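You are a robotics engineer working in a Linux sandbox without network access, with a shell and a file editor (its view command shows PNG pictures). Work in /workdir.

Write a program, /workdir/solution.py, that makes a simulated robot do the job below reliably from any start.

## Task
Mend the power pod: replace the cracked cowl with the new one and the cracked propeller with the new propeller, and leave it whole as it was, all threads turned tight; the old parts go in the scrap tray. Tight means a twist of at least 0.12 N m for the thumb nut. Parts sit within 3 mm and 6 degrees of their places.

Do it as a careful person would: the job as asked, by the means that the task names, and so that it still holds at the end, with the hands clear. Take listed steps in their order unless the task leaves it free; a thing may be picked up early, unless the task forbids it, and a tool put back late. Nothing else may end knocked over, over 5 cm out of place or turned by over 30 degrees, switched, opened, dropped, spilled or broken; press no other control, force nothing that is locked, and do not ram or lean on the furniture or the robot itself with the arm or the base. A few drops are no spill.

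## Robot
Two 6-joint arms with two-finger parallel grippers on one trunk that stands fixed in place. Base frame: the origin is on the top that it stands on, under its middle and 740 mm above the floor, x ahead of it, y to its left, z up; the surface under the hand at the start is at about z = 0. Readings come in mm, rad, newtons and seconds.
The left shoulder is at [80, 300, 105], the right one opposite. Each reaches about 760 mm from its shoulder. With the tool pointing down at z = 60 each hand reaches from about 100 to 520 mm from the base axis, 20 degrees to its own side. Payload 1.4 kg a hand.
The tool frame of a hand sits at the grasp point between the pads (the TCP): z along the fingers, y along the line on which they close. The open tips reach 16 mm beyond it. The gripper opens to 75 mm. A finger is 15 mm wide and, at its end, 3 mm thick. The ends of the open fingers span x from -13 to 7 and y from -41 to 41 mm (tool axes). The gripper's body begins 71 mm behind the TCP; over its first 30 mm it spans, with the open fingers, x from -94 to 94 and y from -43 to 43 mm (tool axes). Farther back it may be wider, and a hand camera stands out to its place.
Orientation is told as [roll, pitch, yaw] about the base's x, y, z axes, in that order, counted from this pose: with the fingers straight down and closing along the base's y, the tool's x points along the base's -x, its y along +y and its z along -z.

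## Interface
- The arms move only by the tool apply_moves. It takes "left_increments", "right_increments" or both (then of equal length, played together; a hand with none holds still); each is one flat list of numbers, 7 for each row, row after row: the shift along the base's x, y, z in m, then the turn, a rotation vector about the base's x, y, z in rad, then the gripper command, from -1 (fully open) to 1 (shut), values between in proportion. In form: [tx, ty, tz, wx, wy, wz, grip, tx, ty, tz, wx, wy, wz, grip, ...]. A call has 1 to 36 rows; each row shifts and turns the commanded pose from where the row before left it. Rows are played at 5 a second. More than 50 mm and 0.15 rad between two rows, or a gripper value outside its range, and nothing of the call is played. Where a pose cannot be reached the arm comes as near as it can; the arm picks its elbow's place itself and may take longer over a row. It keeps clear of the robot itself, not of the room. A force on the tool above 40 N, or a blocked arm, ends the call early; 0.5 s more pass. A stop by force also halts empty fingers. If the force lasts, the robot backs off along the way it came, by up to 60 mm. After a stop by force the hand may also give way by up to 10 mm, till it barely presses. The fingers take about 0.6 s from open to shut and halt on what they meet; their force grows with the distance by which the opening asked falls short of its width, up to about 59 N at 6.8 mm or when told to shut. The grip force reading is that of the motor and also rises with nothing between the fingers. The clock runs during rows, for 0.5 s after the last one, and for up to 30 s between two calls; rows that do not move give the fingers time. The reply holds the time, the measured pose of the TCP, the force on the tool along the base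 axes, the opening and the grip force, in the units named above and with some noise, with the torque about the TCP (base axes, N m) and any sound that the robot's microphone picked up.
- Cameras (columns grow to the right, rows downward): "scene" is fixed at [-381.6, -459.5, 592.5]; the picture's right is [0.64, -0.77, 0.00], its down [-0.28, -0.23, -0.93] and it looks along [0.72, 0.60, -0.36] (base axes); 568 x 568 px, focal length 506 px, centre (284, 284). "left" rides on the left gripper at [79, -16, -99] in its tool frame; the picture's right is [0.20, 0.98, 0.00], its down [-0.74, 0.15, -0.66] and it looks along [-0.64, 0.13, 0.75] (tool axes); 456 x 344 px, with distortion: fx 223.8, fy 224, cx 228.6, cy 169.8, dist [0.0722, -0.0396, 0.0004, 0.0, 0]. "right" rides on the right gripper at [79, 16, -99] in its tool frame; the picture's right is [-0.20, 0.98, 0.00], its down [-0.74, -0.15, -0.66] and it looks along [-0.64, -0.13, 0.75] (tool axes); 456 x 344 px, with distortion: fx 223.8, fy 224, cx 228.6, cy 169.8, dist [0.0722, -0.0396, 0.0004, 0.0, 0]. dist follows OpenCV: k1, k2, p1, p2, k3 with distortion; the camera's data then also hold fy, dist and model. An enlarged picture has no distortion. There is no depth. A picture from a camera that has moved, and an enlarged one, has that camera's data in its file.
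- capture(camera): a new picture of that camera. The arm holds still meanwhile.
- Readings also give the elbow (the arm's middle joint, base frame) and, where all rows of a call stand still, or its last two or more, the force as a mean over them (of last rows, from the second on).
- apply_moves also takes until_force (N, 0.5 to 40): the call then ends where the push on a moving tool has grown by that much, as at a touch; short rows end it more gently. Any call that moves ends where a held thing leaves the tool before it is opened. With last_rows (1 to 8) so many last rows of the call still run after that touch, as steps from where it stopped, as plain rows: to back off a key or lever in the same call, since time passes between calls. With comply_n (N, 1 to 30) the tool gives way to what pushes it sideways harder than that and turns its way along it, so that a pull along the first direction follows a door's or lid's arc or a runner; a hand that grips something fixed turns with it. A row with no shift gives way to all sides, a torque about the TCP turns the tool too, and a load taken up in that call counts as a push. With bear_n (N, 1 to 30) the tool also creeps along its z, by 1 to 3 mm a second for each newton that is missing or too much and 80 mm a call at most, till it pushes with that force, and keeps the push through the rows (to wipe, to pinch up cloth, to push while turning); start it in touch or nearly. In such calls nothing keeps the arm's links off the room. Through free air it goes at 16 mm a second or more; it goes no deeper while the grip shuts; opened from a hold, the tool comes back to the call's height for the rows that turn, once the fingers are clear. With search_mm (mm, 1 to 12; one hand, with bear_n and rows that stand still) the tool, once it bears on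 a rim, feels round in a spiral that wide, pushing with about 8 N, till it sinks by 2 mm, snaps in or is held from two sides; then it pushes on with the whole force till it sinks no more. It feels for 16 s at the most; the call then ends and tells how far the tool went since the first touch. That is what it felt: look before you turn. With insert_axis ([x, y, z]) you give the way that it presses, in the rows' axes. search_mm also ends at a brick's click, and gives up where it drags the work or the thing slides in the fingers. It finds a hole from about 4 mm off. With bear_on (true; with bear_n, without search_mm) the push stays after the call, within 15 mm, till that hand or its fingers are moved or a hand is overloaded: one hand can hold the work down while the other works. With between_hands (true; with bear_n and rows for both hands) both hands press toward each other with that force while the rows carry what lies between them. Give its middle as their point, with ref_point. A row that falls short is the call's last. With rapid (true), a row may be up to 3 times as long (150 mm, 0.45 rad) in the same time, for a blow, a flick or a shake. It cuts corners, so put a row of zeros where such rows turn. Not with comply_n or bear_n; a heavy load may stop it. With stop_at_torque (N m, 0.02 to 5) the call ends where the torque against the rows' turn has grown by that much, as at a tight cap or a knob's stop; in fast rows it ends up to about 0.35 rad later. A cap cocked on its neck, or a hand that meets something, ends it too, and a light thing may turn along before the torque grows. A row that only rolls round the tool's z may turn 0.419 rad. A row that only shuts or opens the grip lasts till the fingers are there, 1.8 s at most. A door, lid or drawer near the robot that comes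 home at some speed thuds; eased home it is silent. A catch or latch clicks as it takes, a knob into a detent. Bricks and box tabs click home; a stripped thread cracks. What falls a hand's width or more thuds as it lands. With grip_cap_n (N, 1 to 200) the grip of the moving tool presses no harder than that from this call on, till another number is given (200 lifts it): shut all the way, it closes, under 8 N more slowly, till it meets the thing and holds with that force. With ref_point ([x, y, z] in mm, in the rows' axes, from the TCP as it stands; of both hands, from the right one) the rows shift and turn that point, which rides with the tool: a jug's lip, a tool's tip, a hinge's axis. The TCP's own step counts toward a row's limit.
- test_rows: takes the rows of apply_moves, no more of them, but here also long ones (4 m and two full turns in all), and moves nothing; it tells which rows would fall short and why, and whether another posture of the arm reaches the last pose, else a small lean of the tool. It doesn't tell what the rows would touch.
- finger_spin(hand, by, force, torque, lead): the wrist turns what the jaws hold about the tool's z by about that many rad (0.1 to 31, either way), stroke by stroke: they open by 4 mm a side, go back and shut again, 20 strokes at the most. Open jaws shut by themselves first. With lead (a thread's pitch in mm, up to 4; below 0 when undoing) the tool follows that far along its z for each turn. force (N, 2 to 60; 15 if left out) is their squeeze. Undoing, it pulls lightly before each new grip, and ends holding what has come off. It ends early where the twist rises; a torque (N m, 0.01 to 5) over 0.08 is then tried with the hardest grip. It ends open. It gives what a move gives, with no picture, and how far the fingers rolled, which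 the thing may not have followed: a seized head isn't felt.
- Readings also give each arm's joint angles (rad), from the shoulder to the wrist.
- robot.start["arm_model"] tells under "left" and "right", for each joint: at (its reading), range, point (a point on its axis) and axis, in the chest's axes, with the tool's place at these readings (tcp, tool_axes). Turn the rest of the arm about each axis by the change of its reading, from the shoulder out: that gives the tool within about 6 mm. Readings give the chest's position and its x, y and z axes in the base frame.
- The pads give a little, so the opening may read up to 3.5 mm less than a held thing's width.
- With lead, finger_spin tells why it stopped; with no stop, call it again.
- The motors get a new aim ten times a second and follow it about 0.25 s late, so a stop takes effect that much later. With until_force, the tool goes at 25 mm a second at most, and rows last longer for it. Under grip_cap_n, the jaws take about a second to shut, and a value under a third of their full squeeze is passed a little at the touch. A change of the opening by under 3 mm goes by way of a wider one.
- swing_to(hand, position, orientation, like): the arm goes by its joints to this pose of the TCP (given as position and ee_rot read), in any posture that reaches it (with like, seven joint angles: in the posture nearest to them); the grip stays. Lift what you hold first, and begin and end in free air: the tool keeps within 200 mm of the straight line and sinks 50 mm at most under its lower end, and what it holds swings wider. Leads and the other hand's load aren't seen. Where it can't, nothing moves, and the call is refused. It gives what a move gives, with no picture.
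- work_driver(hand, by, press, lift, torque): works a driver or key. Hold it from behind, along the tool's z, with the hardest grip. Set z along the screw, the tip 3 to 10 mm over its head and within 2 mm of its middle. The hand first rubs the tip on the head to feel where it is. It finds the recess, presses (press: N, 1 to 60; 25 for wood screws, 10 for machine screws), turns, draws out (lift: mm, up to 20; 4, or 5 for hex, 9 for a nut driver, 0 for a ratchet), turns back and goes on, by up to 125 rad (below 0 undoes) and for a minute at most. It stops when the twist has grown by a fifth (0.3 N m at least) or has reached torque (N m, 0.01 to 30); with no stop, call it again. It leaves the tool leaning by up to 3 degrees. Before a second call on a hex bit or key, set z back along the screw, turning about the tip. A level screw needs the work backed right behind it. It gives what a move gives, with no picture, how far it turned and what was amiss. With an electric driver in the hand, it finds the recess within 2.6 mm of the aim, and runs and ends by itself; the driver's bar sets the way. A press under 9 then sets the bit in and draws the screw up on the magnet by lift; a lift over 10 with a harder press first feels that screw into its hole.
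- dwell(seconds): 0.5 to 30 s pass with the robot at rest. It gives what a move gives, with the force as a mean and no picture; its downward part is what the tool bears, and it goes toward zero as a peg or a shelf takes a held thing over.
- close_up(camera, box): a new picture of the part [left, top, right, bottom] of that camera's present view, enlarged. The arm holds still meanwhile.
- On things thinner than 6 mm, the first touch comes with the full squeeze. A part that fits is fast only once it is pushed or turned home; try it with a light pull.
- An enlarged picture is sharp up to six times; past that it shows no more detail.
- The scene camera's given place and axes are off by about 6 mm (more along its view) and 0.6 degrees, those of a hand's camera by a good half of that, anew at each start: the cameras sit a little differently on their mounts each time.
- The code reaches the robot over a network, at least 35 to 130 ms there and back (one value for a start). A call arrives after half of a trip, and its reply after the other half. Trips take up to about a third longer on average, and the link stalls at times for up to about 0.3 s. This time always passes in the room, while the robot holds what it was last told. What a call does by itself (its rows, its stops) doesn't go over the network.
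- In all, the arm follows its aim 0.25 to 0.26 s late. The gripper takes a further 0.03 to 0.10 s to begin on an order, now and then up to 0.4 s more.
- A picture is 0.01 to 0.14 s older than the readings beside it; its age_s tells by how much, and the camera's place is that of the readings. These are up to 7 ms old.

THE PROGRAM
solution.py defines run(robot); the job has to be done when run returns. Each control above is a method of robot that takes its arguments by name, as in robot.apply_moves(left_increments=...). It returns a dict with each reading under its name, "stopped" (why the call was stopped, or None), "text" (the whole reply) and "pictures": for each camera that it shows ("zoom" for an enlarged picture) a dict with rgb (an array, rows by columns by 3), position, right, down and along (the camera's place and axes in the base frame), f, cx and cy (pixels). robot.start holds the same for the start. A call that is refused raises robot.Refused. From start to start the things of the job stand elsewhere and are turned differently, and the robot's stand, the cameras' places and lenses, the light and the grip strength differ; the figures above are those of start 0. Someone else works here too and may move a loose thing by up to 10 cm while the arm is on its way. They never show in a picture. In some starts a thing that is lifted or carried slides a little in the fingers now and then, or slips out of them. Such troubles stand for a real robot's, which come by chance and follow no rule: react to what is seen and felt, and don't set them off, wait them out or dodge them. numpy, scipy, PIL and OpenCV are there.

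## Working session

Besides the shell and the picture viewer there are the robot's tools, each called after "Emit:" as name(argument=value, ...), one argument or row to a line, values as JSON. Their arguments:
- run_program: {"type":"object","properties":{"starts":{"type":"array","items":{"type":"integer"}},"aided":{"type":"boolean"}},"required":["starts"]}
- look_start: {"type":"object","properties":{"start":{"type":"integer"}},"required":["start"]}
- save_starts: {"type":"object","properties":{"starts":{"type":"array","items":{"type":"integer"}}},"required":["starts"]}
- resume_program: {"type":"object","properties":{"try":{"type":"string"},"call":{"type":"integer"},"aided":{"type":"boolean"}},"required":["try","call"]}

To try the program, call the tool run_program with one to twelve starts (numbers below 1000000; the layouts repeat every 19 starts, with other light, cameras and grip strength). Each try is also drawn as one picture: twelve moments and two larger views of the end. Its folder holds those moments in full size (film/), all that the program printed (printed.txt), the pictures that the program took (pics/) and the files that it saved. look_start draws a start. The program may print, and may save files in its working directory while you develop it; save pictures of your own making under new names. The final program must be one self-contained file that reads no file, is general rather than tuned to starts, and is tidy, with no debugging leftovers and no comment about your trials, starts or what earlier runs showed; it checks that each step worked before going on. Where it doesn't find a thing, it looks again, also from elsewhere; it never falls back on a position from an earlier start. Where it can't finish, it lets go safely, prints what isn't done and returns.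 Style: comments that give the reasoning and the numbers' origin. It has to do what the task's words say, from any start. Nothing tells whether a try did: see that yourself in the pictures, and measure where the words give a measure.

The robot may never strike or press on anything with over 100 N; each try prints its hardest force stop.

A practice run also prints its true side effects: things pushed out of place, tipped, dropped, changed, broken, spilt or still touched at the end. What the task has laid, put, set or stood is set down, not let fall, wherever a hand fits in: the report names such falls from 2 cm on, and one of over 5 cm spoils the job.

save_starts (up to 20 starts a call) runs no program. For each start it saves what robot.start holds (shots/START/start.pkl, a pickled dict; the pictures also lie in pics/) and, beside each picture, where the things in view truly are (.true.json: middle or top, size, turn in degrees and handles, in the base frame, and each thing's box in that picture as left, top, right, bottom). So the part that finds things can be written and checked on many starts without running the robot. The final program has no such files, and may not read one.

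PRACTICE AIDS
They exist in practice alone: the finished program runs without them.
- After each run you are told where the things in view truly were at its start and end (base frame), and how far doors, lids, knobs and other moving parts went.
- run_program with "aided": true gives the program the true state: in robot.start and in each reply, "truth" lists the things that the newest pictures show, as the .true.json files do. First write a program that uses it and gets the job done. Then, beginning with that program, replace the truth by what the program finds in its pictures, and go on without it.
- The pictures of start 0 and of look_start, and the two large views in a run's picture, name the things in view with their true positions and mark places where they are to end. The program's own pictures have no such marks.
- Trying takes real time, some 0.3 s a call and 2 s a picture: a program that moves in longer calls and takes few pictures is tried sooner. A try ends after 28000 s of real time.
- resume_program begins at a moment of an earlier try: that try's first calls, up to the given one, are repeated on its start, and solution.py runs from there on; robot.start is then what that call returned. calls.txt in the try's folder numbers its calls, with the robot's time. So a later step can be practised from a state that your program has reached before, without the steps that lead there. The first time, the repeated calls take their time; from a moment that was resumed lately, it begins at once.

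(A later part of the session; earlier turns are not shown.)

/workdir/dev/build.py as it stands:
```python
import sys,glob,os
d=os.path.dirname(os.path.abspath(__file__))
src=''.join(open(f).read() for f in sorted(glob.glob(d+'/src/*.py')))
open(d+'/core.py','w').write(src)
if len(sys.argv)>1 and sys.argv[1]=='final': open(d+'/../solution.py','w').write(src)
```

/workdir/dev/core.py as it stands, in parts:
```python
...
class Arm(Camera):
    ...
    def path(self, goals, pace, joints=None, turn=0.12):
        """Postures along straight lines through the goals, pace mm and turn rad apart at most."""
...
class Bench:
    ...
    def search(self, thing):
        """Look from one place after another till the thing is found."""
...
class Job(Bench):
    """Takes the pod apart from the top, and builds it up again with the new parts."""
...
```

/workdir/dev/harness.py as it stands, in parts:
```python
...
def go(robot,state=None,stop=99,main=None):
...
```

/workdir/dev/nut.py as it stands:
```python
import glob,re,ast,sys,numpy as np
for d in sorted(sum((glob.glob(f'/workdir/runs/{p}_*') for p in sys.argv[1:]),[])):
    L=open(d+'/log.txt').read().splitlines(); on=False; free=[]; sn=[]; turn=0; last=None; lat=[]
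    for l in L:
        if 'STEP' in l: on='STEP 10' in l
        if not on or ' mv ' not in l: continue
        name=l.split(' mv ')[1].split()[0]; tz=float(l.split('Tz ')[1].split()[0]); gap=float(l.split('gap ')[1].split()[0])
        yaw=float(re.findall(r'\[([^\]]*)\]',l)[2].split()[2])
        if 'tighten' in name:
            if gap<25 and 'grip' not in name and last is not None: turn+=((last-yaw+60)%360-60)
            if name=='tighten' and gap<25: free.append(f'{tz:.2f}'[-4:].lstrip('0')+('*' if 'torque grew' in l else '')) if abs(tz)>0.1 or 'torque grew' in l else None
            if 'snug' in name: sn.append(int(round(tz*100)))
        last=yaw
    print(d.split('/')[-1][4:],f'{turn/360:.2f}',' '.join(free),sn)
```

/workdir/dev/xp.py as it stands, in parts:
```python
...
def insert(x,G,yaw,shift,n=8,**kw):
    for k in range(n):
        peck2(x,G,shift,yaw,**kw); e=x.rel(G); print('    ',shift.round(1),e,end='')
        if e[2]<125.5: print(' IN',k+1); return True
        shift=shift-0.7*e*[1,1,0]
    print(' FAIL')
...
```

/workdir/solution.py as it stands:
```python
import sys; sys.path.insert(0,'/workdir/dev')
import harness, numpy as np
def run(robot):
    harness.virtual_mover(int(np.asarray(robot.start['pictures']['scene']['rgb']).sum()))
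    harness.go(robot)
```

```bash
cd /workdir; for d in runs/042_*; do echo $d; sed -n '/STEP 11/,$p' $d/log.txt | grep "VIRTUAL\|NOTCHES\|TROUBLE\|PLAN\|->" | cut -c1-170; cat $d/printed.txt | head -5; done; cd dev; python3 build.py final; cd ..; cp solution.py dev/final_043.py; diff dev/final_040.py solution.py; awk 'length>120' solution.py | wc -l; grep -n -i "open(\|pickle\|truth\|harness\|start [0-9]\|trial\|run 0" solution.py
```

```text
runs/042_start11
[461 706s]    -> None TRUE [275.0, 349.0] z[0.0, 50.0] yaw -34.0 tilt 0
[464 709s]    -> [276.2 351.    0. ] [ 0.   0.  55.4] TRUE [275.0, 349.0] z[0.0, 50.0] yaw -34.0 tilt 0
[466 713s]    -> [274.8 350.3   1. ] [ 0.   0.  55.5] TRUE [275.0, 349.0] z[0.0, 50.0] yaw -34.0 tilt 0
[466 713s] NOTCHES True [274.8 350.3   1. ] [ 0.   0.  55.5] rel 89.0 TRUE [275.0, 349.0] z[0.0, 50.0] yaw -34.0 tilt 0
[489 713s] PLAN cone on the pod [273.4 350.   29.4] [ 0.  -8.  13.2]
[491 719s]    -> [277.1 349.9   0.7] [ 0.   0.  55.3] TRUE [275.0, 349.0] z[0.0, 50.0] yaw -34.0 tilt 0
runs/042_start13
[353 593s]    -> None TRUE [196.0, 374.0] z[0.0, 50.0] yaw -41.0 tilt 0
[358 601s]    -> [194.7 376.2   0. ] [ 0.   0.  47.3] TRUE [196.0, 374.0] z[0.0, 50.0] yaw -41.0 tilt 0
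[360 609s]    -> [196.2 375.1  -1.4] [ 0.   0.  48.2] TRUE [196.0, 374.0] z[0.0, 50.0] yaw -41.0 tilt 0
[360 609s] NOTCHES True [196.2 375.1  -1.4] [ 0.   0.  48.2] rel -83.0 TRUE [196.0, 374.0] z[0.0, 50.0] yaw -41.0 tilt 0
[386 609s] PLAN cone on the pod [195.7 373.8  27.1] [ 0.  -8.  68.9]
[388 618s]    -> [196.8 377.4  -0.5] [ 0.   0.  47.4] TRUE [196.0, 374.0] z[0.0, 50.0] yaw -41.0 tilt 0
runs/042_start16
[396 673s]    -> None TRUE [179.0, 390.0] z[0.0, 50.0] yaw 28.0 tilt 0
[399 676s]    -> [178.8 387.8   0. ] [ 0.   0.  89.2] TRUE [179.0, 390.0] z[0.0, 50.0] yaw 28.0 tilt 0
[401 680s]    -> [178.2 388.1   1.6] [  0.    0.  118.4] TRUE [179.0, 390.0] z[0.0, 50.0] yaw 28.0 tilt 0
[401 680s] NOTCHES True [178.2 388.1   1.6] [  0.    0.  118.4] rel 54.0 TRUE [179.0, 390.0] z[0.0, 50.0] yaw 28.0 tilt 0
[427 680s] PLAN cone on the pod [177.8 386.7  30. ] [ 0.  -8.  76.7]
[429 688s]    -> [179.8 388.6   0.5] [  0.    0.  118.5] TRUE [179.0, 390.0] z[0.0, 50.0] yaw 28.0 tilt 0
runs/042_start4
[357 598s]    -> None TRUE [169.0, 104.0] z[0.0, 50.0] yaw -152.0 tilt 0
[360 602s]    -> [168.4 101.6   0. ] [  0.    0.  117.2] TRUE [169.0, 104.0] z[0.0, 50.0] yaw -152.0 tilt 0
[362 606s]    -> [168.2 102.9   0.3] [  0.    0.  117.5] TRUE [169.0, 104.0] z[0.0, 50.0] yaw -152.0 tilt 0
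[362 606s] NOTCHES True [168.2 102.9   0.3] [  0.    0.  117.5] rel 76.0 TRUE [169.0, 104.0] z[0.0, 50.0] yaw -152.0 tilt 0
[374 606s] PLAN cone on the pod [167.8 103.5  28.5] [  0.   -4.  -61.2]
[376 613s]    -> [170.3 101.2   1.5] [  0.    0.  117.2] TRUE [169.0, 104.0] z[0.0, 50.0] yaw -152.0 tilt 0
1394a1395
>             turn_known = thing is self.cone and thing.place == TABLE and self.find_notches()
1400a1402,1403
>             if turn_known:
>                 thing.pose = upright(thing.pose[:3, 3], yaw_of(expected))
1457a1461,1480
> 
>     def find_notches(self):
>         """Look into one of the cone's notches; tells whether that worked.
> 
>         The hand that grips the cone sees them edge-on, which leaves its turn open by 15 degrees."""
>         arm, cone = self.arm, self.cone
>         for _ in range(3):
>             point = cone.pose[:3, 3]
>             turn = np.clip(wrap(bearing(cone.pose[:3, 1]) - arm.azimuth(point), np.pi), -75 * DEG, 75 * DEG)
>             try:
>                 # As low as clears the pod: higher up the hand would lean, and so look outward again.
>                 arm.travel(arm.facing(point, self.OVER_SHAFT + Fingers.TIP, turn=turn), arm.OPEN)
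>             except Trouble:
>                 break
>             self.locate(cone)
>             self.use(arm)
>             sight = unit((cone.pose[:3, 3] - arm.lens.eye)[:2])
>             if norm(cone.pose[:3, 3] - point) < 20 and abs(sight @ cone.pose[:2, 1]) > np.cos(50 * DEG):
>                 return True
>         return False
0
```

Emit:
run_program(
  starts=[413,414,415,416,417,418,419,90011,123457,250001,777002,999983],
  aided=false,
)

```text
start 413: the program ran to its end; ended at 592 s after 327 calls; force stops 0; side effects: none; picture: runs/043_start413/film.png
truly, at the start (base frame, mm): new cowl middle [330.0, 566.0, 26.0], turned 44.0 degrees; spinner backplate middle [367.0, 305.0, 95.0], turned -90.0 degrees; new propeller middle [202.0, 483.0, 20.0], turned -117.0 degrees; spinner cone middle [367.0, 305.0, 124.0], turned -90.0 degrees; cracked cowl middle [367.0, 305.0, 62.0], turned -90.0 degrees; cracked propeller middle [367.0, 305.0, 103.0], turned -90.0 degrees; scrap top [330.0, 135.0, 4.0], turned -79.0 degrees; red plug middle [434.0, -275.0, 6.0], turned -90.0 degrees; orange plug middle [430.0, -330.0, 6.0], turned -90.0 degrees; red plug middle [434.0, -215.0, 6.0], turned -90.0 degrees; red lead middle [313.0, -245.0, 3.0]; black plug middle [434.0, -160.0, 6.0], turned -90.0 degrees; scrap tray middle [330.0, 135.0, 15.0], turned -79.0 degrees; black lead middle [313.0, -130.0, 3.0]; black plug middle [434.0, -100.0, 6.0], turned -90.0 degrees; leaflet middle [630.0, 369.0, 133.0], turned -90.0 degrees
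truly, at the end (base frame, mm): new cowl middle [367.0, 305.0, 62.0], turned -1.0 degrees; spinner backplate middle [366.0, 305.0, 95.0], turned -128.0 degrees; new propeller middle [367.0, 305.0, 103.0], turned -90.0 degrees; thick washer middle [367.0, 305.0, 111.0], turned -131.0 degrees; thumb nut middle [367.0, 305.0, 119.0], turned 56.0 degrees; spinner cone middle [367.0, 305.0, 124.0], turned -90.0 degrees; cracked cowl middle [322.0, 154.0, 30.0], turned -120.0 degrees; cracked propeller middle [335.0, 96.0, 9.0], turned -169.0 degrees; scrap top [330.0, 135.0, 4.0], turned -79.0 degrees; red plug middle [434.0, -275.0, 6.0], turned -90.0 degrees; orange plug middle [430.0, -330.0, 6.0], turned -90.0 degrees; red plug middle [434.0, -215.0, 6.0], turned -90.0 degrees; red lead middle [313.0, -245.0, 3.0]; black plug middle [434.0, -160.0, 6.0], turned -90.0 degrees; propeller rest middle [202.0, 483.0, 12.0], turned -117.0 degrees; black lead middle [313.0, -130.0, 3.0]
The pod is mended, and the cracked parts are in the scrap tray.

start 414: the program ran to its end; ended at 635 s after 375 calls; force stops 0; side effects: none; picture: runs/043_start414/film.png
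truly, at the start (base frame, mm): new cowl middle [228.0, 103.0, 26.0], turned 145.0 degrees; spinner backplate middle [317.0, 55.0, 95.0], turned -90.0 degrees; new propeller middle [265.0, 308.0, 20.0], turned -63.0 degrees; spinner cone middle [317.0, 55.0, 124.0], turned -90.0 degrees; cracked cowl middle [317.0, 55.0, 62.0], turned -90.0 degrees; cracked propeller middle [317.0, 55.0, 103.0], turned -90.0 degrees; scrap top [418.0, -213.0, 4.0], turned -96.0 degrees; black plug middle [384.0, -350.0, 6.0], turned -90.0 degrees; scrap tray middle [418.0, -213.0, 15.0], turned -96.0 degrees; black plug middle [384.0, -410.0, 6.0], turned -90.0 degrees; propeller rest middle [265.0, 308.0, 12.0], turned -63.0 degrees; black lead middle [263.0, -380.0, 3.0]; red plug middle [384.0, -465.0, 6.0], turned -90.0 degrees; leaflet middle [536.0, 123.0, 133.0], turned -98.0 degrees; red plug middle [384.0, -525.0, 6.0], turned -90.0 degrees; red lead middle [263.0, -495.0, 3.0]
truly, at the end (base frame, mm): new cowl middle [317.0, 55.0, 62.0], turned 152.0 degrees; spinner backplate middle [317.0, 55.0, 95.0], turned -108.0 degrees; new propeller middle [316.0, 55.0, 103.0], turned 90.0 degrees; thick washer middle [317.0, 55.0, 111.0], turned -108.0 degrees; thumb nut middle [317.0, 55.0, 119.0], turned -118.0 degrees; spinner cone middle [317.0, 55.0, 124.0], turned -90.0 degrees; cracked cowl middle [349.0, -192.0, 30.0], turned -124.0 degrees; cracked propeller middle [407.0, -257.0, 9.0], turned 174.0 degrees; scrap top [418.0, -213.0, 4.0], turned -96.0 degrees; black lead middle [263.0, -380.0, 3.0]; propeller rest middle [265.0, 308.0, 12.0], turned -63.0 degrees; red lead middle [263.0, -495.0, 3.0]; black plug middle [384.0, -410.0, 6.0], turned -90.0 degrees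; black plug middle [384.0, -350.0, 6.0], turned -90.0 degrees; red plug middle [384.0, -465.0, 6.0], turned -90.0 degrees; red plug middle [384.0, -525.0, 6.0], turned -90.0 degrees
The pod is mended, and the cracked parts are in the scrap tray.

start 415: the program ran to its end; ended at 627 s after 390 calls; force stops 0; side effects: none; picture: runs/043_start415/film.png
truly, at the start (base frame, mm): new cowl middle [171.0, 159.0, 26.0], turned 32.0 degrees; spinner backplate middle [317.0, 55.0, 95.0], turned -90.0 degrees; new propeller middle [314.0, 237.0, 20.0], turned -76.0 degrees; spinner cone middle [317.0, 55.0, 124.0], turned -90.0 degrees; cracked cowl middle [317.0, 55.0, 62.0], turned -90.0 degrees; cracked propeller middle [317.0, 55.0, 103.0], turned -90.0 degrees; scrap top [440.0, -196.0, 4.0], turned -82.0 degrees; black plug middle [384.0, -350.0, 6.0], turned -90.0 degrees; propeller rest middle [314.0, 237.0, 12.0], turned -76.0 degrees; scrap tray middle [440.0, -196.0, 15.0], turned -82.0 degrees; black plug middle [384.0, -410.0, 6.0], turned -90.0 degrees; black lead middle [263.0, -380.0, 3.0]; red plug middle [384.0, -465.0, 6.0], turned -90.0 degrees; leaflet middle [539.0, 141.0, 133.0], turned -93.0 degrees; red plug middle [384.0, -525.0, 6.0], turned -90.0 degrees; red lead middle [263.0, -495.0, 3.0]
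truly, at the end (base frame, mm): new cowl middle [317.0, 55.0, 62.0], turned 21.0 degrees; spinner backplate middle [317.0, 56.0, 95.0], turned -90.0 degrees; new propeller middle [317.0, 55.0, 103.0], turned 90.0 degrees; thick washer middle [316.0, 55.0, 111.0], turned -93.0 degrees; thumb nut middle [317.0, 55.0, 119.0], turned -136.0 degrees; spinner cone middle [317.0, 55.0, 124.0], turned -89.0 degrees; cracked cowl middle [371.0, -192.0, 30.0], turned -124.0 degrees; cracked propeller middle [442.0, -242.0, 9.0], turned -172.0 degrees; scrap top [440.0, -196.0, 4.0], turned -82.0 degrees; black lead middle [263.0, -380.0, 3.0]; red lead middle [263.0, -495.0, 3.0]; black plug middle [384.0, -410.0, 6.0], turned -90.0 degrees; black plug middle [384.0, -350.0, 6.0], turned -90.0 degrees; propeller rest middle [314.0, 237.0, 12.0], turned -76.0 degrees; red plug middle [384.0, -465.0, 6.0], turned -90.0 degrees; red plug middle [384.0, -525.0, 6.0], turned -90.0 degrees
The pod is mended, and the cracked parts are in the scrap tray.

start 416: the program ran to its end; ended at 694 s after 422 calls; force stops 0; side effects: none; picture: runs/043_start416/film.png
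truly, at the start (base frame, mm): new cowl middle [134.0, 106.0, 26.0], turned 39.0 degrees; spinner backplate middle [317.0, 55.0, 95.0], turned -90.0 degrees; new propeller middle [299.0, 303.0, 20.0], turned -106.0 degrees; spinner cone middle [317.0, 55.0, 124.0], turned -90.0 degrees; cracked cowl middle [317.0, 55.0, 62.0], turned -90.0 degrees; cracked propeller middle [317.0, 55.0, 103.0], turned -90.0 degrees; scrap top [390.0, -194.0, 4.0], turned -77.0 degrees; black plug middle [384.0, -350.0, 6.0], turned -90.0 degrees; propeller rest middle [299.0, 303.0, 12.0], turned -106.0 degrees; scrap tray middle [390.0, -194.0, 15.0], turned -77.0 degrees; black plug middle [384.0, -410.0, 6.0], turned -90.0 degrees; leaflet middle [539.0, 200.0, 133.0], turned -104.0 degrees; black lead middle [263.0, -380.0, 3.0]; red plug middle [384.0, -465.0, 6.0], turned -90.0 degrees; red plug middle [384.0, -525.0, 6.0], turned -90.0 degrees; red lead middle [263.0, -495.0, 3.0]
truly, at the end (base frame, mm): new cowl middle [317.0, 55.0, 62.0], turned 64.0 degrees; spinner backplate middle [317.0, 55.0, 95.0], turned -132.0 degrees; new propeller middle [317.0, 55.0, 103.0], turned 90.0 degrees; thick washer middle [317.0, 55.0, 111.0], turned -135.0 degrees; thumb nut middle [317.0, 55.0, 119.0], turned -61.0 degrees; spinner cone middle [317.0, 55.0, 124.0], turned -90.0 degrees; cracked cowl middle [321.0, -194.0, 30.0], turned -122.0 degrees; cracked propeller middle [401.0, -235.0, 9.0], turned -167.0 degrees; scrap top [390.0, -195.0, 4.0], turned -77.0 degrees; black lead middle [263.0, -380.0, 3.0]; propeller rest middle [298.0, 303.0, 12.0], turned -106.0 degrees; red lead middle [263.0, -495.0, 3.0]; black plug middle [384.0, -410.0, 6.0], turned -90.0 degrees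; black plug middle [384.0, -350.0, 6.0], turned -90.0 degrees; red plug middle [384.0, -465.0, 6.0], turned -90.0 degrees; red plug middle [384.0, -525.0, 6.0], turned -90.0 degrees
The pod is mended, and the cracked parts are in the scrap tray.

start 417: the program ran to its end; ended at 682 s after 388 calls; force stops 0; side effects: none; picture: runs/043_start417/film.png
truly, at the start (base frame, mm): new cowl middle [318.0, 161.0, 26.0], turned 104.0 degrees; spinner backplate middle [317.0, 55.0, 95.0], turned -90.0 degrees; new propeller middle [191.0, 164.0, 20.0], turned -62.0 degrees; spinner cone middle [317.0, 55.0, 124.0], turned -90.0 degrees; cracked cowl middle [317.0, 55.0, 62.0], turned -90.0 degrees; cracked propeller middle [317.0, 55.0, 103.0], turned -90.0 degrees; scrap top [417.0, -208.0, 4.0], turned -84.0 degrees; black plug middle [384.0, -350.0, 6.0], turned -90.0 degrees; scrap tray middle [417.0, -208.0, 15.0], turned -84.0 degrees; black plug middle [384.0, -410.0, 6.0], turned -90.0 degrees; black lead middle [263.0, -380.0, 3.0]; red plug middle [384.0, -465.0, 6.0], turned -90.0 degrees; leaflet middle [555.0, 127.0, 133.0], turned -87.0 degrees; red plug middle [384.0, -525.0, 6.0], turned -90.0 degrees; propeller rest middle [191.0, 164.0, 12.0], turned -62.0 degrees; red lead middle [263.0, -495.0, 3.0]
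truly, at the end (base frame, mm): new cowl middle [317.0, 55.0, 62.0], turned 89.0 degrees; spinner backplate middle [317.0, 55.0, 95.0], turned -90.0 degrees; new propeller middle [317.0, 55.0, 103.0], turned -90.0 degrees; thick washer middle [317.0, 54.0, 111.0], turned -91.0 degrees; thumb nut middle [317.0, 55.0, 119.0], turned -155.0 degrees; spinner cone middle [317.0, 55.0, 124.0], turned -90.0 degrees; cracked cowl middle [343.0, -198.0, 30.0], turned -124.0 degrees; cracked propeller middle [418.0, -251.0, 9.0], turned -174.0 degrees; scrap top [417.0, -208.0, 4.0], turned -84.0 degrees; black lead middle [263.0, -380.0, 3.0]; red lead middle [263.0, -495.0, 3.0]; black plug middle [384.0, -410.0, 6.0], turned -90.0 degrees; black plug middle [384.0, -350.0, 6.0], turned -90.0 degrees; red plug middle [384.0, -465.0, 6.0], turned -90.0 degrees; red plug middle [384.0, -525.0, 6.0], turned -90.0 degrees; orange plug middle [380.0, -580.0, 6.0], turned -90.0 degrees
The pod is mended, and the cracked parts are in the scrap tray.

start 418: the program ran to its end; ended at 675 s after 430 calls; force stops 0; side effects: none; picture: runs/043_start418/film.png
truly, at the start (base frame, mm): new cowl middle [375.0, 544.0, 26.0], turned -18.0 degrees; spinner backplate middle [367.0, 305.0, 95.0], turned -90.0 degrees; new propeller middle [254.0, 390.0, 20.0], turned -63.0 degrees; spinner cone middle [367.0, 305.0, 124.0], turned -90.0 degrees; cracked cowl middle [367.0, 305.0, 62.0], turned -90.0 degrees; cracked propeller middle [367.0, 305.0, 103.0], turned -90.0 degrees; scrap top [460.0, 107.0, 4.0], turned -91.0 degrees; red plug middle [434.0, -275.0, 6.0], turned -90.0 degrees; orange plug middle [430.0, -330.0, 6.0], turned -90.0 degrees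; red plug middle [434.0, -215.0, 6.0], turned -90.0 degrees; red lead middle [313.0, -245.0, 3.0]; black plug middle [434.0, -160.0, 6.0], turned -90.0 degrees; propeller rest middle [254.0, 390.0, 12.0], turned -63.0 degrees; black lead middle [313.0, -130.0, 3.0]; black plug middle [434.0, -100.0, 6.0], turned -90.0 degrees; scrap tray middle [460.0, 107.0, 15.0], turned -91.0 degrees
truly, at the end (base frame, mm): new cowl middle [367.0, 305.0, 62.0], turned -54.0 degrees; spinner backplate middle [367.0, 305.0, 95.0], turned -88.0 degrees; new propeller middle [367.0, 305.0, 103.0], turned -90.0 degrees; thick washer middle [367.0, 305.0, 111.0], turned -90.0 degrees; thumb nut middle [367.0, 305.0, 119.0], turned -148.0 degrees; spinner cone middle [367.0, 305.0, 124.0], turned -90.0 degrees; cracked cowl middle [391.0, 87.0, 30.0], turned -123.0 degrees; cracked propeller middle [461.0, 141.0, 9.0], turned -2.0 degrees; scrap top [460.0, 107.0, 4.0], turned -91.0 degrees; red plug middle [434.0, -275.0, 6.0], turned -90.0 degrees; orange plug middle [430.0, -330.0, 6.0], turned -90.0 degrees; red plug middle [434.0, -215.0, 6.0], turned -90.0 degrees; red lead middle [313.0, -245.0, 3.0]; black plug middle [434.0, -160.0, 6.0], turned -90.0 degrees; propeller rest middle [253.0, 390.0, 12.0], turned -63.0 degrees; black lead middle [313.0, -130.0, 3.0]
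The pod is mended, and the cracked parts are in the scrap tray.

start 419: the program ran to its end; ended at 607 s after 353 calls; force stops 0; side effects: none; picture: runs/043_start419/film.png
truly, at the start (base frame, mm): new cowl middle [417.0, 441.0, 26.0], turned -155.0 degrees; spinner backplate middle [367.0, 305.0, 95.0], turned -90.0 degrees; new propeller middle [253.0, 534.0, 20.0], turned -77.0 degrees; spinner cone middle [367.0, 305.0, 124.0], turned -90.0 degrees; cracked cowl middle [367.0, 305.0, 62.0], turned -90.0 degrees; cracked propeller middle [367.0, 305.0, 103.0], turned -90.0 degrees; scrap top [483.0, 133.0, 4.0], turned -98.0 degrees; red plug middle [434.0, -275.0, 6.0], turned -90.0 degrees; orange plug middle [430.0, -330.0, 6.0], turned -90.0 degrees; red plug middle [434.0, -215.0, 6.0], turned -90.0 degrees; red lead middle [313.0, -245.0, 3.0]; black plug middle [434.0, -160.0, 6.0], turned -90.0 degrees; scrap tray middle [483.0, 133.0, 15.0], turned -98.0 degrees; black lead middle [313.0, -130.0, 3.0]; black plug middle [434.0, -100.0, 6.0], turned -90.0 degrees; leaflet middle [657.0, 460.0, 133.0], turned -93.0 degrees
truly, at the end (base frame, mm): new cowl middle [367.0, 305.0, 62.0], turned -177.0 degrees; spinner backplate middle [367.0, 305.0, 95.0], turned -150.0 degrees; new propeller middle [367.0, 305.0, 103.0], turned -90.0 degrees; thick washer middle [366.0, 305.0, 111.0], turned -166.0 degrees; thumb nut middle [367.0, 305.0, 119.0], turned -150.0 degrees; spinner cone middle [367.0, 305.0, 124.0], turned -90.0 degrees; cracked cowl middle [413.0, 126.0, 30.0], turned -115.0 degrees; cracked propeller middle [485.0, 170.0, 9.0], turned 172.0 degrees; scrap top [483.0, 133.0, 4.0], turned -98.0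 degrees; red plug middle [434.0, -275.0, 6.0], turned -90.0 degrees; orange plug middle [430.0, -330.0, 6.0], turned -90.0 degrees; red plug middle [434.0, -215.0, 6.0], turned -90.0 degrees; red lead middle [313.0, -245.0, 3.0]; black plug middle [434.0, -160.0, 6.0], turned -90.0 degrees; black lead middle [313.0, -130.0, 3.0]; black plug middle [434.0, -100.0, 6.0], turned -90.0 degrees
The pod is mended, and the cracked parts are in the scrap tray.

start 90011: the program ran to its end; ended at 560 s after 315 calls; force stops 0; side effects: none; picture: runs/043_start90011/film.png
truly, at the start (base frame, mm): new cowl middle [369.0, 439.0, 26.0], turned 21.0 degrees; spinner backplate middle [367.0, 305.0, 95.0], turned -90.0 degrees; new propeller middle [211.0, 425.0, 20.0], turned -65.0 degrees; spinner cone middle [367.0, 305.0, 124.0], turned -90.0 degrees; cracked cowl middle [367.0, 305.0, 62.0], turned -90.0 degrees; cracked propeller middle [367.0, 305.0, 103.0], turned -90.0 degrees; scrap top [329.0, 125.0, 4.0], turned -87.0 degrees; red plug middle [434.0, -275.0, 6.0], turned -90.0 degrees; orange plug middle [430.0, -330.0, 6.0], turned -90.0 degrees; red plug middle [434.0, -215.0, 6.0], turned -90.0 degrees; red lead middle [313.0, -245.0, 3.0]; black plug middle [434.0, -160.0, 6.0], turned -90.0 degrees; scrap tray middle [329.0, 125.0, 15.0], turned -87.0 degrees; black lead middle [313.0, -130.0, 3.0]; black plug middle [434.0, -100.0, 6.0], turned -90.0 degrees; leaflet middle [628.0, 385.0, 133.0], turned -90.0 degrees
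truly, at the end (base frame, mm): new cowl middle [366.0, 305.0, 62.0], turned -2.0 degrees; spinner backplate middle [367.0, 306.0, 95.0], turned -155.0 degrees; new propeller middle [367.0, 305.0, 103.0], turned -91.0 degrees; thick washer middle [367.0, 305.0, 111.0], turned -156.0 degrees; thumb nut middle [367.0, 305.0, 119.0], turned -165.0 degrees; spinner cone middle [367.0, 305.0, 124.0], turned -90.0 degrees; cracked cowl middle [325.0, 106.0, 30.0], turned -128.0 degrees; cracked propeller middle [321.0, 162.0, 9.0], turned -178.0 degrees; scrap top [329.0, 125.0, 4.0], turned -87.0 degrees; red plug middle [434.0, -275.0, 6.0], turned -90.0 degrees; orange plug middle [430.0, -330.0, 6.0], turned -90.0 degrees; red plug middle [434.0, -215.0, 6.0], turned -90.0 degrees; red lead middle [313.0, -245.0, 3.0]; black plug middle [434.0, -160.0, 6.0], turned -90.0 degrees; propeller rest middle [211.0, 425.0, 12.0], turned -65.0 degrees; black lead middle [313.0, -130.0, 3.0]
The pod is mended, and the cracked parts are in the scrap tray.

start 123457: the program ran to its end; ended at 639 s after 346 calls; force stops 0; side effects: none; picture: runs/043_start123457/film.png
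truly, at the start (base frame, mm): spinner backplate middle [367.0, 305.0, 95.0], turned -90.0 degrees; new propeller middle [202.0, 483.0, 20.0], turned -117.0 degrees; spinner cone middle [367.0, 305.0, 124.0], turned -90.0 degrees; cracked cowl middle [367.0, 305.0, 62.0], turned -90.0 degrees; cracked propeller middle [367.0, 305.0, 103.0], turned -90.0 degrees; scrap top [330.0, 135.0, 4.0], turned -79.0 degrees; red plug middle [434.0, -275.0, 6.0], turned -90.0 degrees; orange plug middle [430.0, -330.0, 6.0], turned -90.0 degrees; red plug middle [434.0, -215.0, 6.0], turned -90.0 degrees; red lead middle [313.0, -245.0, 3.0]; black plug middle [434.0, -160.0, 6.0], turned -90.0 degrees; scrap tray middle [330.0, 135.0, 15.0], turned -79.0 degrees; black lead middle [313.0, -130.0, 3.0]; black plug middle [434.0, -100.0, 6.0], turned -90.0 degrees; leaflet middle [630.0, 369.0, 133.0], turned -90.0 degrees; propeller rest middle [202.0, 483.0, 12.0], turned -117.0 degrees
truly, at the end (base frame, mm): new cowl middle [367.0, 305.0, 62.0], turned 1.0 degrees; spinner backplate middle [366.0, 305.0, 95.0], turned -129.0 degrees; new propeller middle [367.0, 305.0, 103.0], turned -89.0 degrees; thick washer middle [367.0, 304.0, 111.0], turned -174.0 degrees; thumb nut middle [367.0, 305.0, 119.0], turned -156.0 degrees; spinner cone middle [367.0, 305.0, 124.0], turned -90.0 degrees; cracked cowl middle [329.0, 115.0, 30.0], turned -126.0 degrees; cracked propeller middle [317.0, 169.0, 9.0], turned -169.0 degrees; scrap top [330.0, 135.0, 4.0], turned -79.0 degrees; red plug middle [434.0, -275.0, 6.0], turned -90.0 degrees; orange plug middle [430.0, -330.0, 6.0], turned -90.0 degrees; red plug middle [434.0, -215.0, 6.0], turned -90.0 degrees; red lead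 middle [313.0, -245.0, 3.0]; black plug middle [434.0, -160.0, 6.0], turned -90.0 degrees; propeller rest middle [202.0, 483.0, 12.0], turned -117.0 degrees; black lead middle [313.0, -130.0, 3.0]
The pod is mended, and the cracked parts are in the scrap tray.

start 250001: the program ran to its end; ended at 653 s after 389 calls; force stops 0; side effects: none; picture: runs/043_start250001/film.png
truly, at the start (base frame, mm): new cowl middle [318.0, 161.0, 26.0], turned 104.0 degrees; spinner backplate middle [317.0, 55.0, 95.0], turned -90.0 degrees; new propeller middle [191.0, 164.0, 20.0], turned -62.0 degrees; spinner cone middle [317.0, 55.0, 124.0], turned -90.0 degrees; cracked cowl middle [317.0, 55.0, 62.0], turned -90.0 degrees; cracked propeller middle [317.0, 55.0, 103.0], turned -90.0 degrees; scrap top [417.0, -208.0, 4.0], turned -84.0 degrees; black plug middle [384.0, -350.0, 6.0], turned -90.0 degrees; scrap tray middle [417.0, -208.0, 15.0], turned -84.0 degrees; black plug middle [384.0, -410.0, 6.0], turned -90.0 degrees; black lead middle [263.0, -380.0, 3.0]; red plug middle [384.0, -465.0, 6.0], turned -90.0 degrees; leaflet middle [555.0, 127.0, 133.0], turned -87.0 degrees; red plug middle [384.0, -525.0, 6.0], turned -90.0 degrees; propeller rest middle [191.0, 164.0, 12.0], turned -62.0 degrees; red lead middle [263.0, -495.0, 3.0]
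truly, at the end (base frame, mm): new cowl middle [317.0, 55.0, 62.0], turned 89.0 degrees; spinner backplate middle [317.0, 55.0, 95.0], turned -90.0 degrees; new propeller middle [317.0, 55.0, 103.0], turned -91.0 degrees; thick washer middle [317.0, 55.0, 111.0], turned -92.0 degrees; thumb nut middle [317.0, 55.0, 119.0], turned -148.0 degrees; spinner cone middle [317.0, 55.0, 124.0], turned -90.0 degrees; cracked cowl middle [350.0, -200.0, 30.0], turned -124.0 degrees; cracked propeller middle [421.0, -251.0, 9.0], turned -174.0 degrees; scrap top [418.0, -210.0, 4.0], turned -84.0 degrees; black lead middle [263.0, -380.0, 3.0]; red lead middle [263.0, -495.0, 3.0]; black plug middle [384.0, -410.0, 6.0], turned -90.0 degrees; black plug middle [384.0, -350.0, 6.0], turned -90.0 degrees; red plug middle [384.0, -465.0, 6.0], turned -90.0 degrees; red plug middle [384.0, -525.0, 6.0], turned -90.0 degrees; orange plug middle [380.0, -580.0, 6.0], turned -90.0 degrees
The pod is mended, and the cracked parts are in the scrap tray.

start 777002: the program ran to its end; ended at 656 s after 402 calls; force stops 0; side effects: none; picture: runs/043_start777002/film.png
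truly, at the start (base frame, mm): new cowl middle [171.0, 159.0, 26.0], turned 32.0 degrees; spinner backplate middle [317.0, 55.0, 95.0], turned -90.0 degrees; new propeller middle [314.0, 237.0, 20.0], turned -76.0 degrees; spinner cone middle [317.0, 55.0, 124.0], turned -90.0 degrees; cracked cowl middle [317.0, 55.0, 62.0], turned -90.0 degrees; cracked propeller middle [317.0, 55.0, 103.0], turned -90.0 degrees; scrap top [440.0, -196.0, 4.0], turned -82.0 degrees; black plug middle [384.0, -350.0, 6.0], turned -90.0 degrees; propeller rest middle [314.0, 237.0, 12.0], turned -76.0 degrees; scrap tray middle [440.0, -196.0, 15.0], turned -82.0 degrees; black plug middle [384.0, -410.0, 6.0], turned -90.0 degrees; black lead middle [263.0, -380.0, 3.0]; red plug middle [384.0, -465.0, 6.0], turned -90.0 degrees; leaflet middle [539.0, 141.0, 133.0], turned -93.0 degrees; red plug middle [384.0, -525.0, 6.0], turned -90.0 degrees; red lead middle [263.0, -495.0, 3.0]
truly, at the end (base frame, mm): new cowl middle [317.0, 55.0, 62.0], turned 19.0 degrees; spinner backplate middle [318.0, 55.0, 95.0], turned -91.0 degrees; new propeller middle [317.0, 55.0, 103.0], turned 90.0 degrees; thick washer middle [317.0, 54.0, 111.0], turned -91.0 degrees; thumb nut middle [317.0, 55.0, 119.0], turned -151.0 degrees; spinner cone middle [317.0, 55.0, 124.0], turned -91.0 degrees; cracked cowl middle [365.0, -189.0, 30.0], turned -124.0 degrees; cracked propeller middle [441.0, -239.0, 9.0], turned -173.0 degrees; scrap top [440.0, -196.0, 4.0], turned -82.0 degrees; black lead middle [263.0, -380.0, 3.0]; red lead middle [263.0, -495.0, 3.0]; black plug middle [384.0, -410.0, 6.0], turned -90.0 degrees; black plug middle [384.0, -350.0, 6.0], turned -90.0 degrees; red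 plug middle [384.0, -465.0, 6.0], turned -90.0 degrees; propeller rest middle [314.0, 237.0, 12.0], turned -76.0 degrees; red plug middle [384.0, -525.0, 6.0], turned -90.0 degrees
The pod is mended, and the cracked parts are in the scrap tray.

start 999983: the program ran to its end; ended at 1529 s after 1291 calls; force stops 0; side effects: none; picture: runs/043_start999983/film.png
truly, at the start (base frame, mm): new cowl middle [493.0, 418.0, 26.0], turned 83.0 degrees; spinner backplate middle [367.0, 305.0, 95.0], turned -90.0 degrees; new propeller middle [310.0, 446.0, 20.0], turned -121.0 degrees; spinner cone middle [367.0, 305.0, 124.0], turned -90.0 degrees; cracked cowl middle [367.0, 305.0, 62.0], turned -90.0 degrees; cracked propeller middle [367.0, 305.0, 103.0], turned -90.0 degrees; scrap top [398.0, 99.0, 4.0], turned -90.0 degrees; red plug middle [434.0, -275.0, 6.0], turned -90.0 degrees; orange plug middle [430.0, -330.0, 6.0], turned -90.0 degrees; red plug middle [434.0, -215.0, 6.0], turned -90.0 degrees; red lead middle [313.0, -245.0, 3.0]; black plug middle [434.0, -160.0, 6.0], turned -90.0 degrees; propeller rest middle [310.0, 446.0, 12.0], turned -121.0 degrees; black lead middle [313.0, -130.0, 3.0]; scrap tray middle [398.0, 99.0, 15.0], turned -90.0 degrees; black plug middle [434.0, -100.0, 6.0], turned -90.0 degrees
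truly, at the end (base frame, mm): new cowl middle [367.0, 304.0, 62.0], turned 69.0 degrees; spinner backplate middle [367.0, 305.0, 95.0], turned -93.0 degrees; new propeller middle [367.0, 305.0, 103.0], turned -89.0 degrees; thick washer middle [367.0, 305.0, 111.0], turned -90.0 degrees; thumb nut middle [367.0, 305.0, 119.0], turned -163.0 degrees; spinner cone middle [367.0, 305.0, 124.0], turned -90.0 degrees; cracked cowl middle [331.0, 77.0, 30.0], turned -130.0 degrees; cracked propeller middle [391.0, 130.0, 9.0], turned 179.0 degrees; scrap top [398.0, 96.0, 4.0], turned -90.0 degrees; red plug middle [434.0, -275.0, 6.0], turned -90.0 degrees; orange plug middle [430.0, -330.0, 6.0], turned -90.0 degrees; red plug middle [434.0, -215.0, 6.0], turned -90.0 degrees; red lead middle [313.0, -245.0, 3.0]; black plug middle [434.0, -160.0, 6.0], turned -90.0 degrees; propeller rest middle [310.0, 446.0, 12.0], turned -121.0 degrees; black lead middle [313.0, -130.0, 3.0]
Trouble with the thumb nut: the nut does not get tight.
Trouble with the thumb nut: the nut does not get tight.
Trouble with the thumb nut: the nut does not get tight.
The pod is mended, and the cracked parts are in the scrap tray.
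```

```bash
cd /workdir
cat > solution.py <<'E'
import sys; sys.path.insert(0,'/workdir/dev')
import harness, core
def run(robot):
    old=core.Job.snug; n=[0]
    def snug(self):
        n[0]+=1
        if n[0]>5: raise SystemExit
        return old(self)
    core.Job.snug=snug
    harness.go(robot)
E
awk '{print $2}' runs/043_start999983/calls.txt | sed -n '290,420p' | tr '\n' ' '
```

```text
506.7 511.1 514.0 515.0 516.0 519.5 522.5 523.5 524.4 528.4 531.4 532.3 533.5 541.9 544.8 545.8 546.7 554.9 555.8 556.8 557.7 558.7 559.6 560.6 561.6 562.5 563.5 564.5 565.4 566.4 569.3 570.3 571.2 572.1 573.1 574.1 575.0 576.0 576.9 577.9 578.9 579.8 580.8 581.7 582.7 583.6 584.8 585.8 586.7 587.7 588.6 589.6 590.5 591.5 592.5 593.4 594.4 595.4 596.3 597.3 598.2 599.2 600.4 601.4 602.4 603.3 604.2 605.2 606.2 607.1 608.1 609.0 610.0 611.0 611.9 612.9 613.8 614.8 616.0 617.0 618.0 618.9 619.8 620.8 621.8 622.7 623.7 624.6 625.6 626.5 627.5 628.5 629.4 630.4 631.6 632.5 633.5 634.4 635.4 636.4 637.3 638.3 639.2 640.2 641.1 642.1 643.1 644.0 645.0 645.9 647.1 648.1 649.0 649.9 650.9 651.9 652.8 653.8 654.7 655.7 656.6 657.6 658.6 659.5 660.5 661.4 662.7 663.6 664.6 665.5 666.5 
```

Emit:
run_program(
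  starts=[999983],
  aided=true,
)

```text
start 999983: the program ran to its end; ended at 580 s after 348 calls; force stops 0; side effects: none; picture: runs/044_start999983/film.png
truly, at the start (base frame, mm): new cowl middle [493.0, 418.0, 26.0], turned 83.0 degrees; spinner backplate middle [367.0, 305.0, 95.0], turned -90.0 degrees; new propeller middle [310.0, 446.0, 20.0], turned -121.0 degrees; spinner cone middle [367.0, 305.0, 124.0], turned -90.0 degrees; cracked cowl middle [367.0, 305.0, 62.0], turned -90.0 degrees; cracked propeller middle [367.0, 305.0, 103.0], turned -90.0 degrees; scrap top [398.0, 99.0, 4.0], turned -90.0 degrees; red plug middle [434.0, -275.0, 6.0], turned -90.0 degrees; orange plug middle [430.0, -330.0, 6.0], turned -90.0 degrees; red plug middle [434.0, -215.0, 6.0], turned -90.0 degrees; red lead middle [313.0, -245.0, 3.0]; black plug middle [434.0, -160.0, 6.0], turned -90.0 degrees; propeller rest middle [310.0, 446.0, 12.0], turned -121.0 degrees; black lead middle [313.0, -130.0, 3.0]; scrap tray middle [398.0, 99.0, 15.0], turned -90.0 degrees; black plug middle [434.0, -100.0, 6.0], turned -90.0 degrees
truly, at the end (base frame, mm): new cowl middle [366.0, 305.0, 62.0], turned 68.0 degrees; spinner backplate middle [366.0, 305.0, 95.0], turned -90.0 degrees; new propeller middle [366.0, 305.0, 103.0], turned -90.0 degrees; thick washer middle [367.0, 305.0, 111.0], turned -91.0 degrees; thumb nut middle [367.0, 305.0, 119.0], turned -158.0 degrees; spinner cone middle [367.0, 305.0, 124.0], turned -90.0 degrees; cracked cowl middle [325.0, 81.0, 30.0], turned -130.0 degrees; cracked propeller middle [392.0, 133.0, 9.0], turned 180.0 degrees; scrap top [398.0, 99.0, 4.0], turned -90.0 degrees; red plug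 middle [434.0, -275.0, 6.0], turned -90.0 degrees; orange plug middle [430.0, -330.0, 6.0], turned -90.0 degrees; red plug middle [434.0, -215.0, 6.0], turned -90.0 degrees; red lead middle [313.0, -245.0, 3.0]; black plug middle [434.0, -160.0, 6.0], turned -90.0 degrees; propeller rest middle [309.0, 445.0, 12.0], turned -121.0 degrees; black lead middle [313.0, -130.0, 3.0]
```

```bash
cd /workdir; python3 dev/nut.py 044 041 042; sed -n '/STEP 10/,/STEP 11/p' runs/044_start999983/log.txt | grep "tighten\|snug" | tail -32 | cut -c1-190; python3 - <<'E'
L=[l.split() for l in open('/workdir/runs/043_start999983/calls.txt')]
t=[float(l[1]) for l in L]
out=[]
for i in range(285,len(L)):
    d=t[i]-t[i-1]
    if d>1.1 or L[i][3]!='apply_moves': out.append(f"{L[i][0]}:{d:.1f}"+('' if L[i][3]=='apply_moves' else L[i][3][0]))
print(' '.join(out))
E
```

```text
start15 6.01 .11* [16, 22, 26, 27, 28, 49, 61]
start205 5.99 .04* [27, 37, 48, 74]
start3 6.00 .02* [24, 37, 42, 48, 51]
start405 6.01 .12* .06* [7, 25, 15, 16, 22, 20, 28, 35, 28, 26, 21, 20, 19, 28, 23, 44, 49, 63]
start11 6.04 .13* .02* [24, 21, 14, 16, 19, 22, 24, 21, 18, 14, 9, 25, 20, 29, 56]
start13 6.00 .14 .11* [7, 28, 26, 15, 30, 39, 53]
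start16 5.99 .10* [14, 23, 26, 21, 18, 39, 47, 50, 59]
start4 6.05 .08* .11* [9, 20, 21, 23, 19, 22, 35, 47, 47, 37, 46, 38, 13, 27, 15, 45, 68]
start999983 6.01 .13* [7, 20, 21, 25, 45, 47, 47, 52]
[275 479s]     mv tighten 11 [367.5 302.7 132.2] [ -0.3  -1.3 -98.2] F [-0.2  0.4  0.1] Tz 0.03 gap 20.6 49.6  
[276 482s]     mv tighten 11 [367.6 306.6 133.6] [ -0.3  -0.1 101.3] F [5.6 0.9 1.6] Tz -0.04 gap 37.3 0.0  
[277 483s]     mv tighten/move/push 2 [365.8 305.6 133.1] [  0.    0.1 101. ] F [-1.4 -0.8 -2.3] Tz 0.02 gap 37.3 0.1  
[278 484s]     mv tighten/grip 1 [366.3 306.  133.6] [ -0.2   0.  101.1] F [-0.2 -0.7 -0.3] Tz -0.01 gap 19.3 49.9  
[279 487s]     mv tighten 11 [367.4 302.2 132.2] [  0.1  -1.  -98.5] F [ 1.3 -0.6  0.7] Tz 0.04 gap 19.2 50.0  
[280 490s]     mv tighten 11 [365.5 303.4 132.9] [  0.2  -0.1 100.4] F [ 0.5 -0.1  1. ] Tz -0.11 gap 37.2 0.1  
[281 491s]     mv tighten/move/push 2 [365.6 305.9 132.6] [ -0.1   0.  101.1] F [0.9 0.8 0.8] Tz -0.05 gap 37.2 0.0  
[282 492s]     mv tighten/grip 1 [365.9 306.  132.9] [ -0.1   0.  101.3] F [-0.8  0.   0.1] Tz -0.03 gap 20.2 50.0  
[283 496s]     mv tighten 11 [367.5 303.  132.2] [ -0.1  -1.2 -98.1] F [-1.8 -1.1 -0.2] Tz 0.03 gap 20.2 50.1  
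[284 498s]     mv tighten 11 [366.3 306.3 133.2] [ -0.2   0.1 101.1] F [6.3 1.7 2.2] Tz -0.05 gap 37.4 0.0  
[285 500s]     mv tighten/move/push 2 [365.9 305.6 133.2] [ -0.1   0.1 101.1] F [ 0.2 -0.4 -0.1] Tz -0.01 gap 37.4 0.0  
[286 500s]     mv tighten/grip 1 [366.3 305.7 133.7] [ -0.2   0.1 101.1] F [-1.  -0.7  1.3] Tz 0.01 gap 20.1 49.8  
[287 505s]     mv tighten 11 [367.5 301.6 132.7] [  0.3  -0.9 -98.5] F [1.5 0.4 1.4] Tz 0.04 gap 19.6 50.1  
[288 508s]     mv tighten 11 [366.4 303.8 133.7] [  0.    0.  100.8] F [ 0.1  0.7 -0.3] Tz -0.06 gap 36.5 0.0  
[289 509s]     mv tighten/move/push 2 [366.4 305.8 133.6] [  0.   -0.1 101.1] F [-0.7 -0.3  1. ] Tz -0.02 gap 36.5 0.0  
[290 510s]     mv tighten/grip 1 [366.1 305.4 133.7] [  0.1   0.  101.3] F [-1.1 -1.8 -0.2] Tz 0.03 gap 20.0 50.0  
[291 519s]     mv tighten 33 [367.7 302.7 133.2] [  0.3  -1.1 -98.2] F [3.9 0.  2.2] Tz 0.03 gap 19.7 50.3  
[292 522s]     mv tighten 11 [367.2 305.6 134.2] [ -0.   -0.2 101.2] F [3.2 0.2 0.9] Tz -0.08 gap 37.0 0.0  
[293 523s]     mv tighten/move/push 2 [365.9 305.1 133.7] [  0.   -0.1 101.1] F [1.2 0.2 0.1] Tz 0.02 gap 37.0 0.1  
[294 524s]     mv tighten/grip 1 [365.9 305.6 132.6] [  0.    0.1 101.1] F [ 2.  -0.5  0.8] Tz 0.01 gap 20.2 50.0  
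[295 532s]     mv tighten 33 [367.8 302.9 131.8] [ -0.2  -1.3 -58. ] F [-4.4  0.9 -0.1] Tz -0.13 gap 20.2 49.7 stopped in row 27 (left hand): the torque grew by the amount asked; the command
[296 533s]     mv tighten/snug/push 2 [367.9 303.  132.2] [ -0.1  -1.3 -58.3] F [-1.2  1.  -0.7] Tz 0.07 gap 20.2 49.5  
[297 534s]     mv tighten/snug/push 2 [367.7 302.6 131.8] [ -0.1  -1.3 -58.9] F [-2.6  0.5  1.2] Tz 0.2 gap 20.2 50.1  
[298 534s]     mv tighten/snug/push 2 [367.9 303.1 132.3] [ -0.   -1.3 -60. ] F [ 0.5 -0.9  1.7] Tz 0.21 gap 20.2 49.9  
[299 536s]     mv tighten/snug/push 2 [368.3 302.9 132.5] [  0.1  -1.5 -61.9] F [ 3.  -1.9  2.5] Tz 0.25 gap 20.2 50.0  
[300 536s]     mv tighten/snug/push 2 [368. 303. 132.] [ -0.   -1.4 -62.1] F [ 1.3 -0.6  1.5] Tz 0.45 gap 20.2 49.8  
[301 538s]     mv tighten/snug/push 2 [367.8 302.7 131.8] [  0.1  -1.5 -62.8] F [3.7 0.  2.7] Tz 0.47 gap 20.2 50.1  
[302 538s]     mv tighten/snug/push 2 [367.4 302.8 131.7] [  0.3  -1.8 -64.1] F [2.5 0.3 1.7] Tz 0.47 gap 20.2 50.0  
[303 539s]     mv tighten/snug/push 2 [368.  302.9 132.3] [  0.4  -1.9 -65.4] F [ 3.2 -0.4  1.7] Tz 0.52 gap 20.2 50.3  
[304 540s]     mv tighten/push 2 [367.9 303.1 132.3] [  0.5  -1.9 -65. ] F [ 0.4  0.8 -0.3] Tz -0.02 gap 20.2 50.1  
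[305 542s]     mv tighten 5 [366.7 304.9 134.7] [ 0.  -0.2  1.2] F [ 2.8 -0.2  1.8] Tz -0.07 gap 37.4 0.1  
[306 544s]     mv tighten/move/push 5 [365.8 305.2 158. ] [ 0.1 -4.1  1.2] F [ 0.4 -0.4 -0.7] Tz 0.0 gap 37.4 0.1  
287:3.9 288:2.9 291:4.4 292:2.9 295:3.5 296:3.0 299:4.0 300:3.0 302:1.2 303:8.4 304:2.9 307:8.2 320:2.9 336:1.2 352:1.2 368:1.2 384:1.2 400:1.2 416:1.3 432:1.3 448:1.1 464:1.2 480:1.3 496:1.2 498:4.5 499:0.2c 500:2.0 501:3.1 517:1.1 533:1.1 549:1.1 565:1.3 581:1.1 583:1.3 597:1.1 602:1.1 613:1.2 615:1.1 629:1.2 645:1.1 658:1.1 661:1.1 677:1.1 693:1.2 709:1.2 725:1.4 741:1.1 757:1.2 773:1.1 780:1.1 789:1.2 805:1.3 821:1.2 853:1.3 855:4.6 856:0.1c 857:1.9 858:3.2 874:1.2 876:1.2 906:1.2 922:1.3 938:1.6 954:1.2 969:1.2 970:1.2 986:1.2 987:1.1 988:1.4 1002:1.3 1018:1.3 1034:1.1 1050:1.1 1066:1.2 1114:1.2 1130:1.2 1146:1.2 1149:1.1 1162:1.2 1178:1.2 1194:1.2 1210:1.2 1212:4.6 1213:0.1c 1214:1.7 1215:3.3 1242:1.1 1248:1.9 1249:1.6 1250:4.9 1251:0.1c 1252:1.1t 1253:0.0t 1254:0.1t 1255:0.1t 1256:0.0t 1257:0.1t 1258:0.1t 1259:0.1t 1260:0.0t 1261:0.1t 1262:0.1t 1263:0.0t 1264:0.1t 1265:0.1t 1266:0.1t 1267:0.0t 1268:0.1t 1269:0.1t 1270:0.1t 1271:0.1t 1272:0.0t 1273:0.1t 1274:0.1t 1275:4.3 1276:0.1c 1277:2.9 1278:1.2 1279:1.4 1280:2.4 1281:3.8 1282:0.0c 1283:0.2c 1284:2.7 1286:1.4 1287:1.2 1289:2.0 1291:2.2
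```

```bash
cd /workdir; python3 - <<'E'
import glob,re,numpy as np
out={}
for d in sorted(glob.glob('/workdir/runs/0[34]*_start*/log.txt')):
    f=[float(l.split('gap ')[1].split()[1]) for l in open(d) if 'tighten/grip' in l]
    if f: out[d.split('/')[-2].split('start')[1]]=round(np.median(f))
print(sorted(out.values()))
# stops of a stroke while the nut was still more than 0.3 turn from its end
for d in sorted(glob.glob('/workdir/runs/0[34]*_start*/log.txt')):
    L=[l for l in open(d) if ' mv tighten ' in l and float(l.split('gap ')[1].split()[0])<25]
    s=''.join('S' if 'torque grew' in l else ('T' if float(l.split('Tz ')[1].split()[0])>0.2 else '.') for l in L)
    if s: print(s,end=' ')
E
grep -n -B3 -A3 "TIGHT" dev/src/60_job.py
```

```text
17-    THREAD = 6.0                # mm, and at a pitch of 1 as many turns: from where the nut takes to where it is tight
18-    # N m as read: the 0.12 asked for, on top of the few tenths that the wrist's friction may add. It is well under
19-    # the 0.85 at which the fingers slip (two pads, 57 N each, friction 0.7, radius 10.5 mm).
20:    TIGHT = 0.5
21-
22-    def __init__(self, robot):
23-        super().__init__(robot)
--
462-        arm, start = self.arm, self.arm.pose
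463-        for step in range(1, 13):
464-            arm.push(about(self.stand[:3, 3], -1.5 * DEG * step * Z) @ start)
465:            if arm.torque[2] > self.TIGHT:
466-                return True
467-        return False
468-Traceback (most recent call last):
  File "<stdin>", line 4, in <module>
IndexError: list index out of range
```

```bash
cd /workdir; python3 - <<'E'
import glob,re,numpy as np
out={}
logs=[d for d in sorted(glob.glob('/workdir/runs/0[34]*_start*/log.txt')) if d.split('/')[-2]>='033']
for d in logs:
    f=[float(m[1]) for l in open(d) if 'tighten/grip' in l and (m:=re.search(r'gap \S+ ([\d.]+)',l))]
    if f: out[d.split('/')[-2].split('start')[1]]=round(np.median(f))
print(sorted(out.values()))
for d in logs:
    L=[l for l in open(d) if ' mv tighten ' in l and float(l.split('gap ')[1].split()[0])<25]
    s=''.join('S' if 'torque grew' in l else ('T' if float(l.split('Tz ')[1].split()[0])>0.2 else '.') for l in L)
    if s: print(s,end=' ')
E
```

```text
[50, 50, 50, 51, 52, 55, 55, 56, 56, 57, 57, 57, 57, 58, 59, 59, 60]
..........S ..........S ..........S ..........S ..........S ..........S ..........S ..........SS ..........S ...........SS ..........S ..........S ..........S ..........SS ..........S ..........SS ..........S ..........S ..........S ..........SS ..........S ..........SS ................S ..........S ..........S ..........S ..........SS ..........SSSSSSS ..........SS ..........S ..........SS ..........SS ..........S ..........SS ................SS ..........S ..........S ..........SS ..........SS ..........S ..........SS ..........SS ..........S ..........S ..........S ..........SS ..........SS ..........S ..........S ..........SS ..........S 
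```

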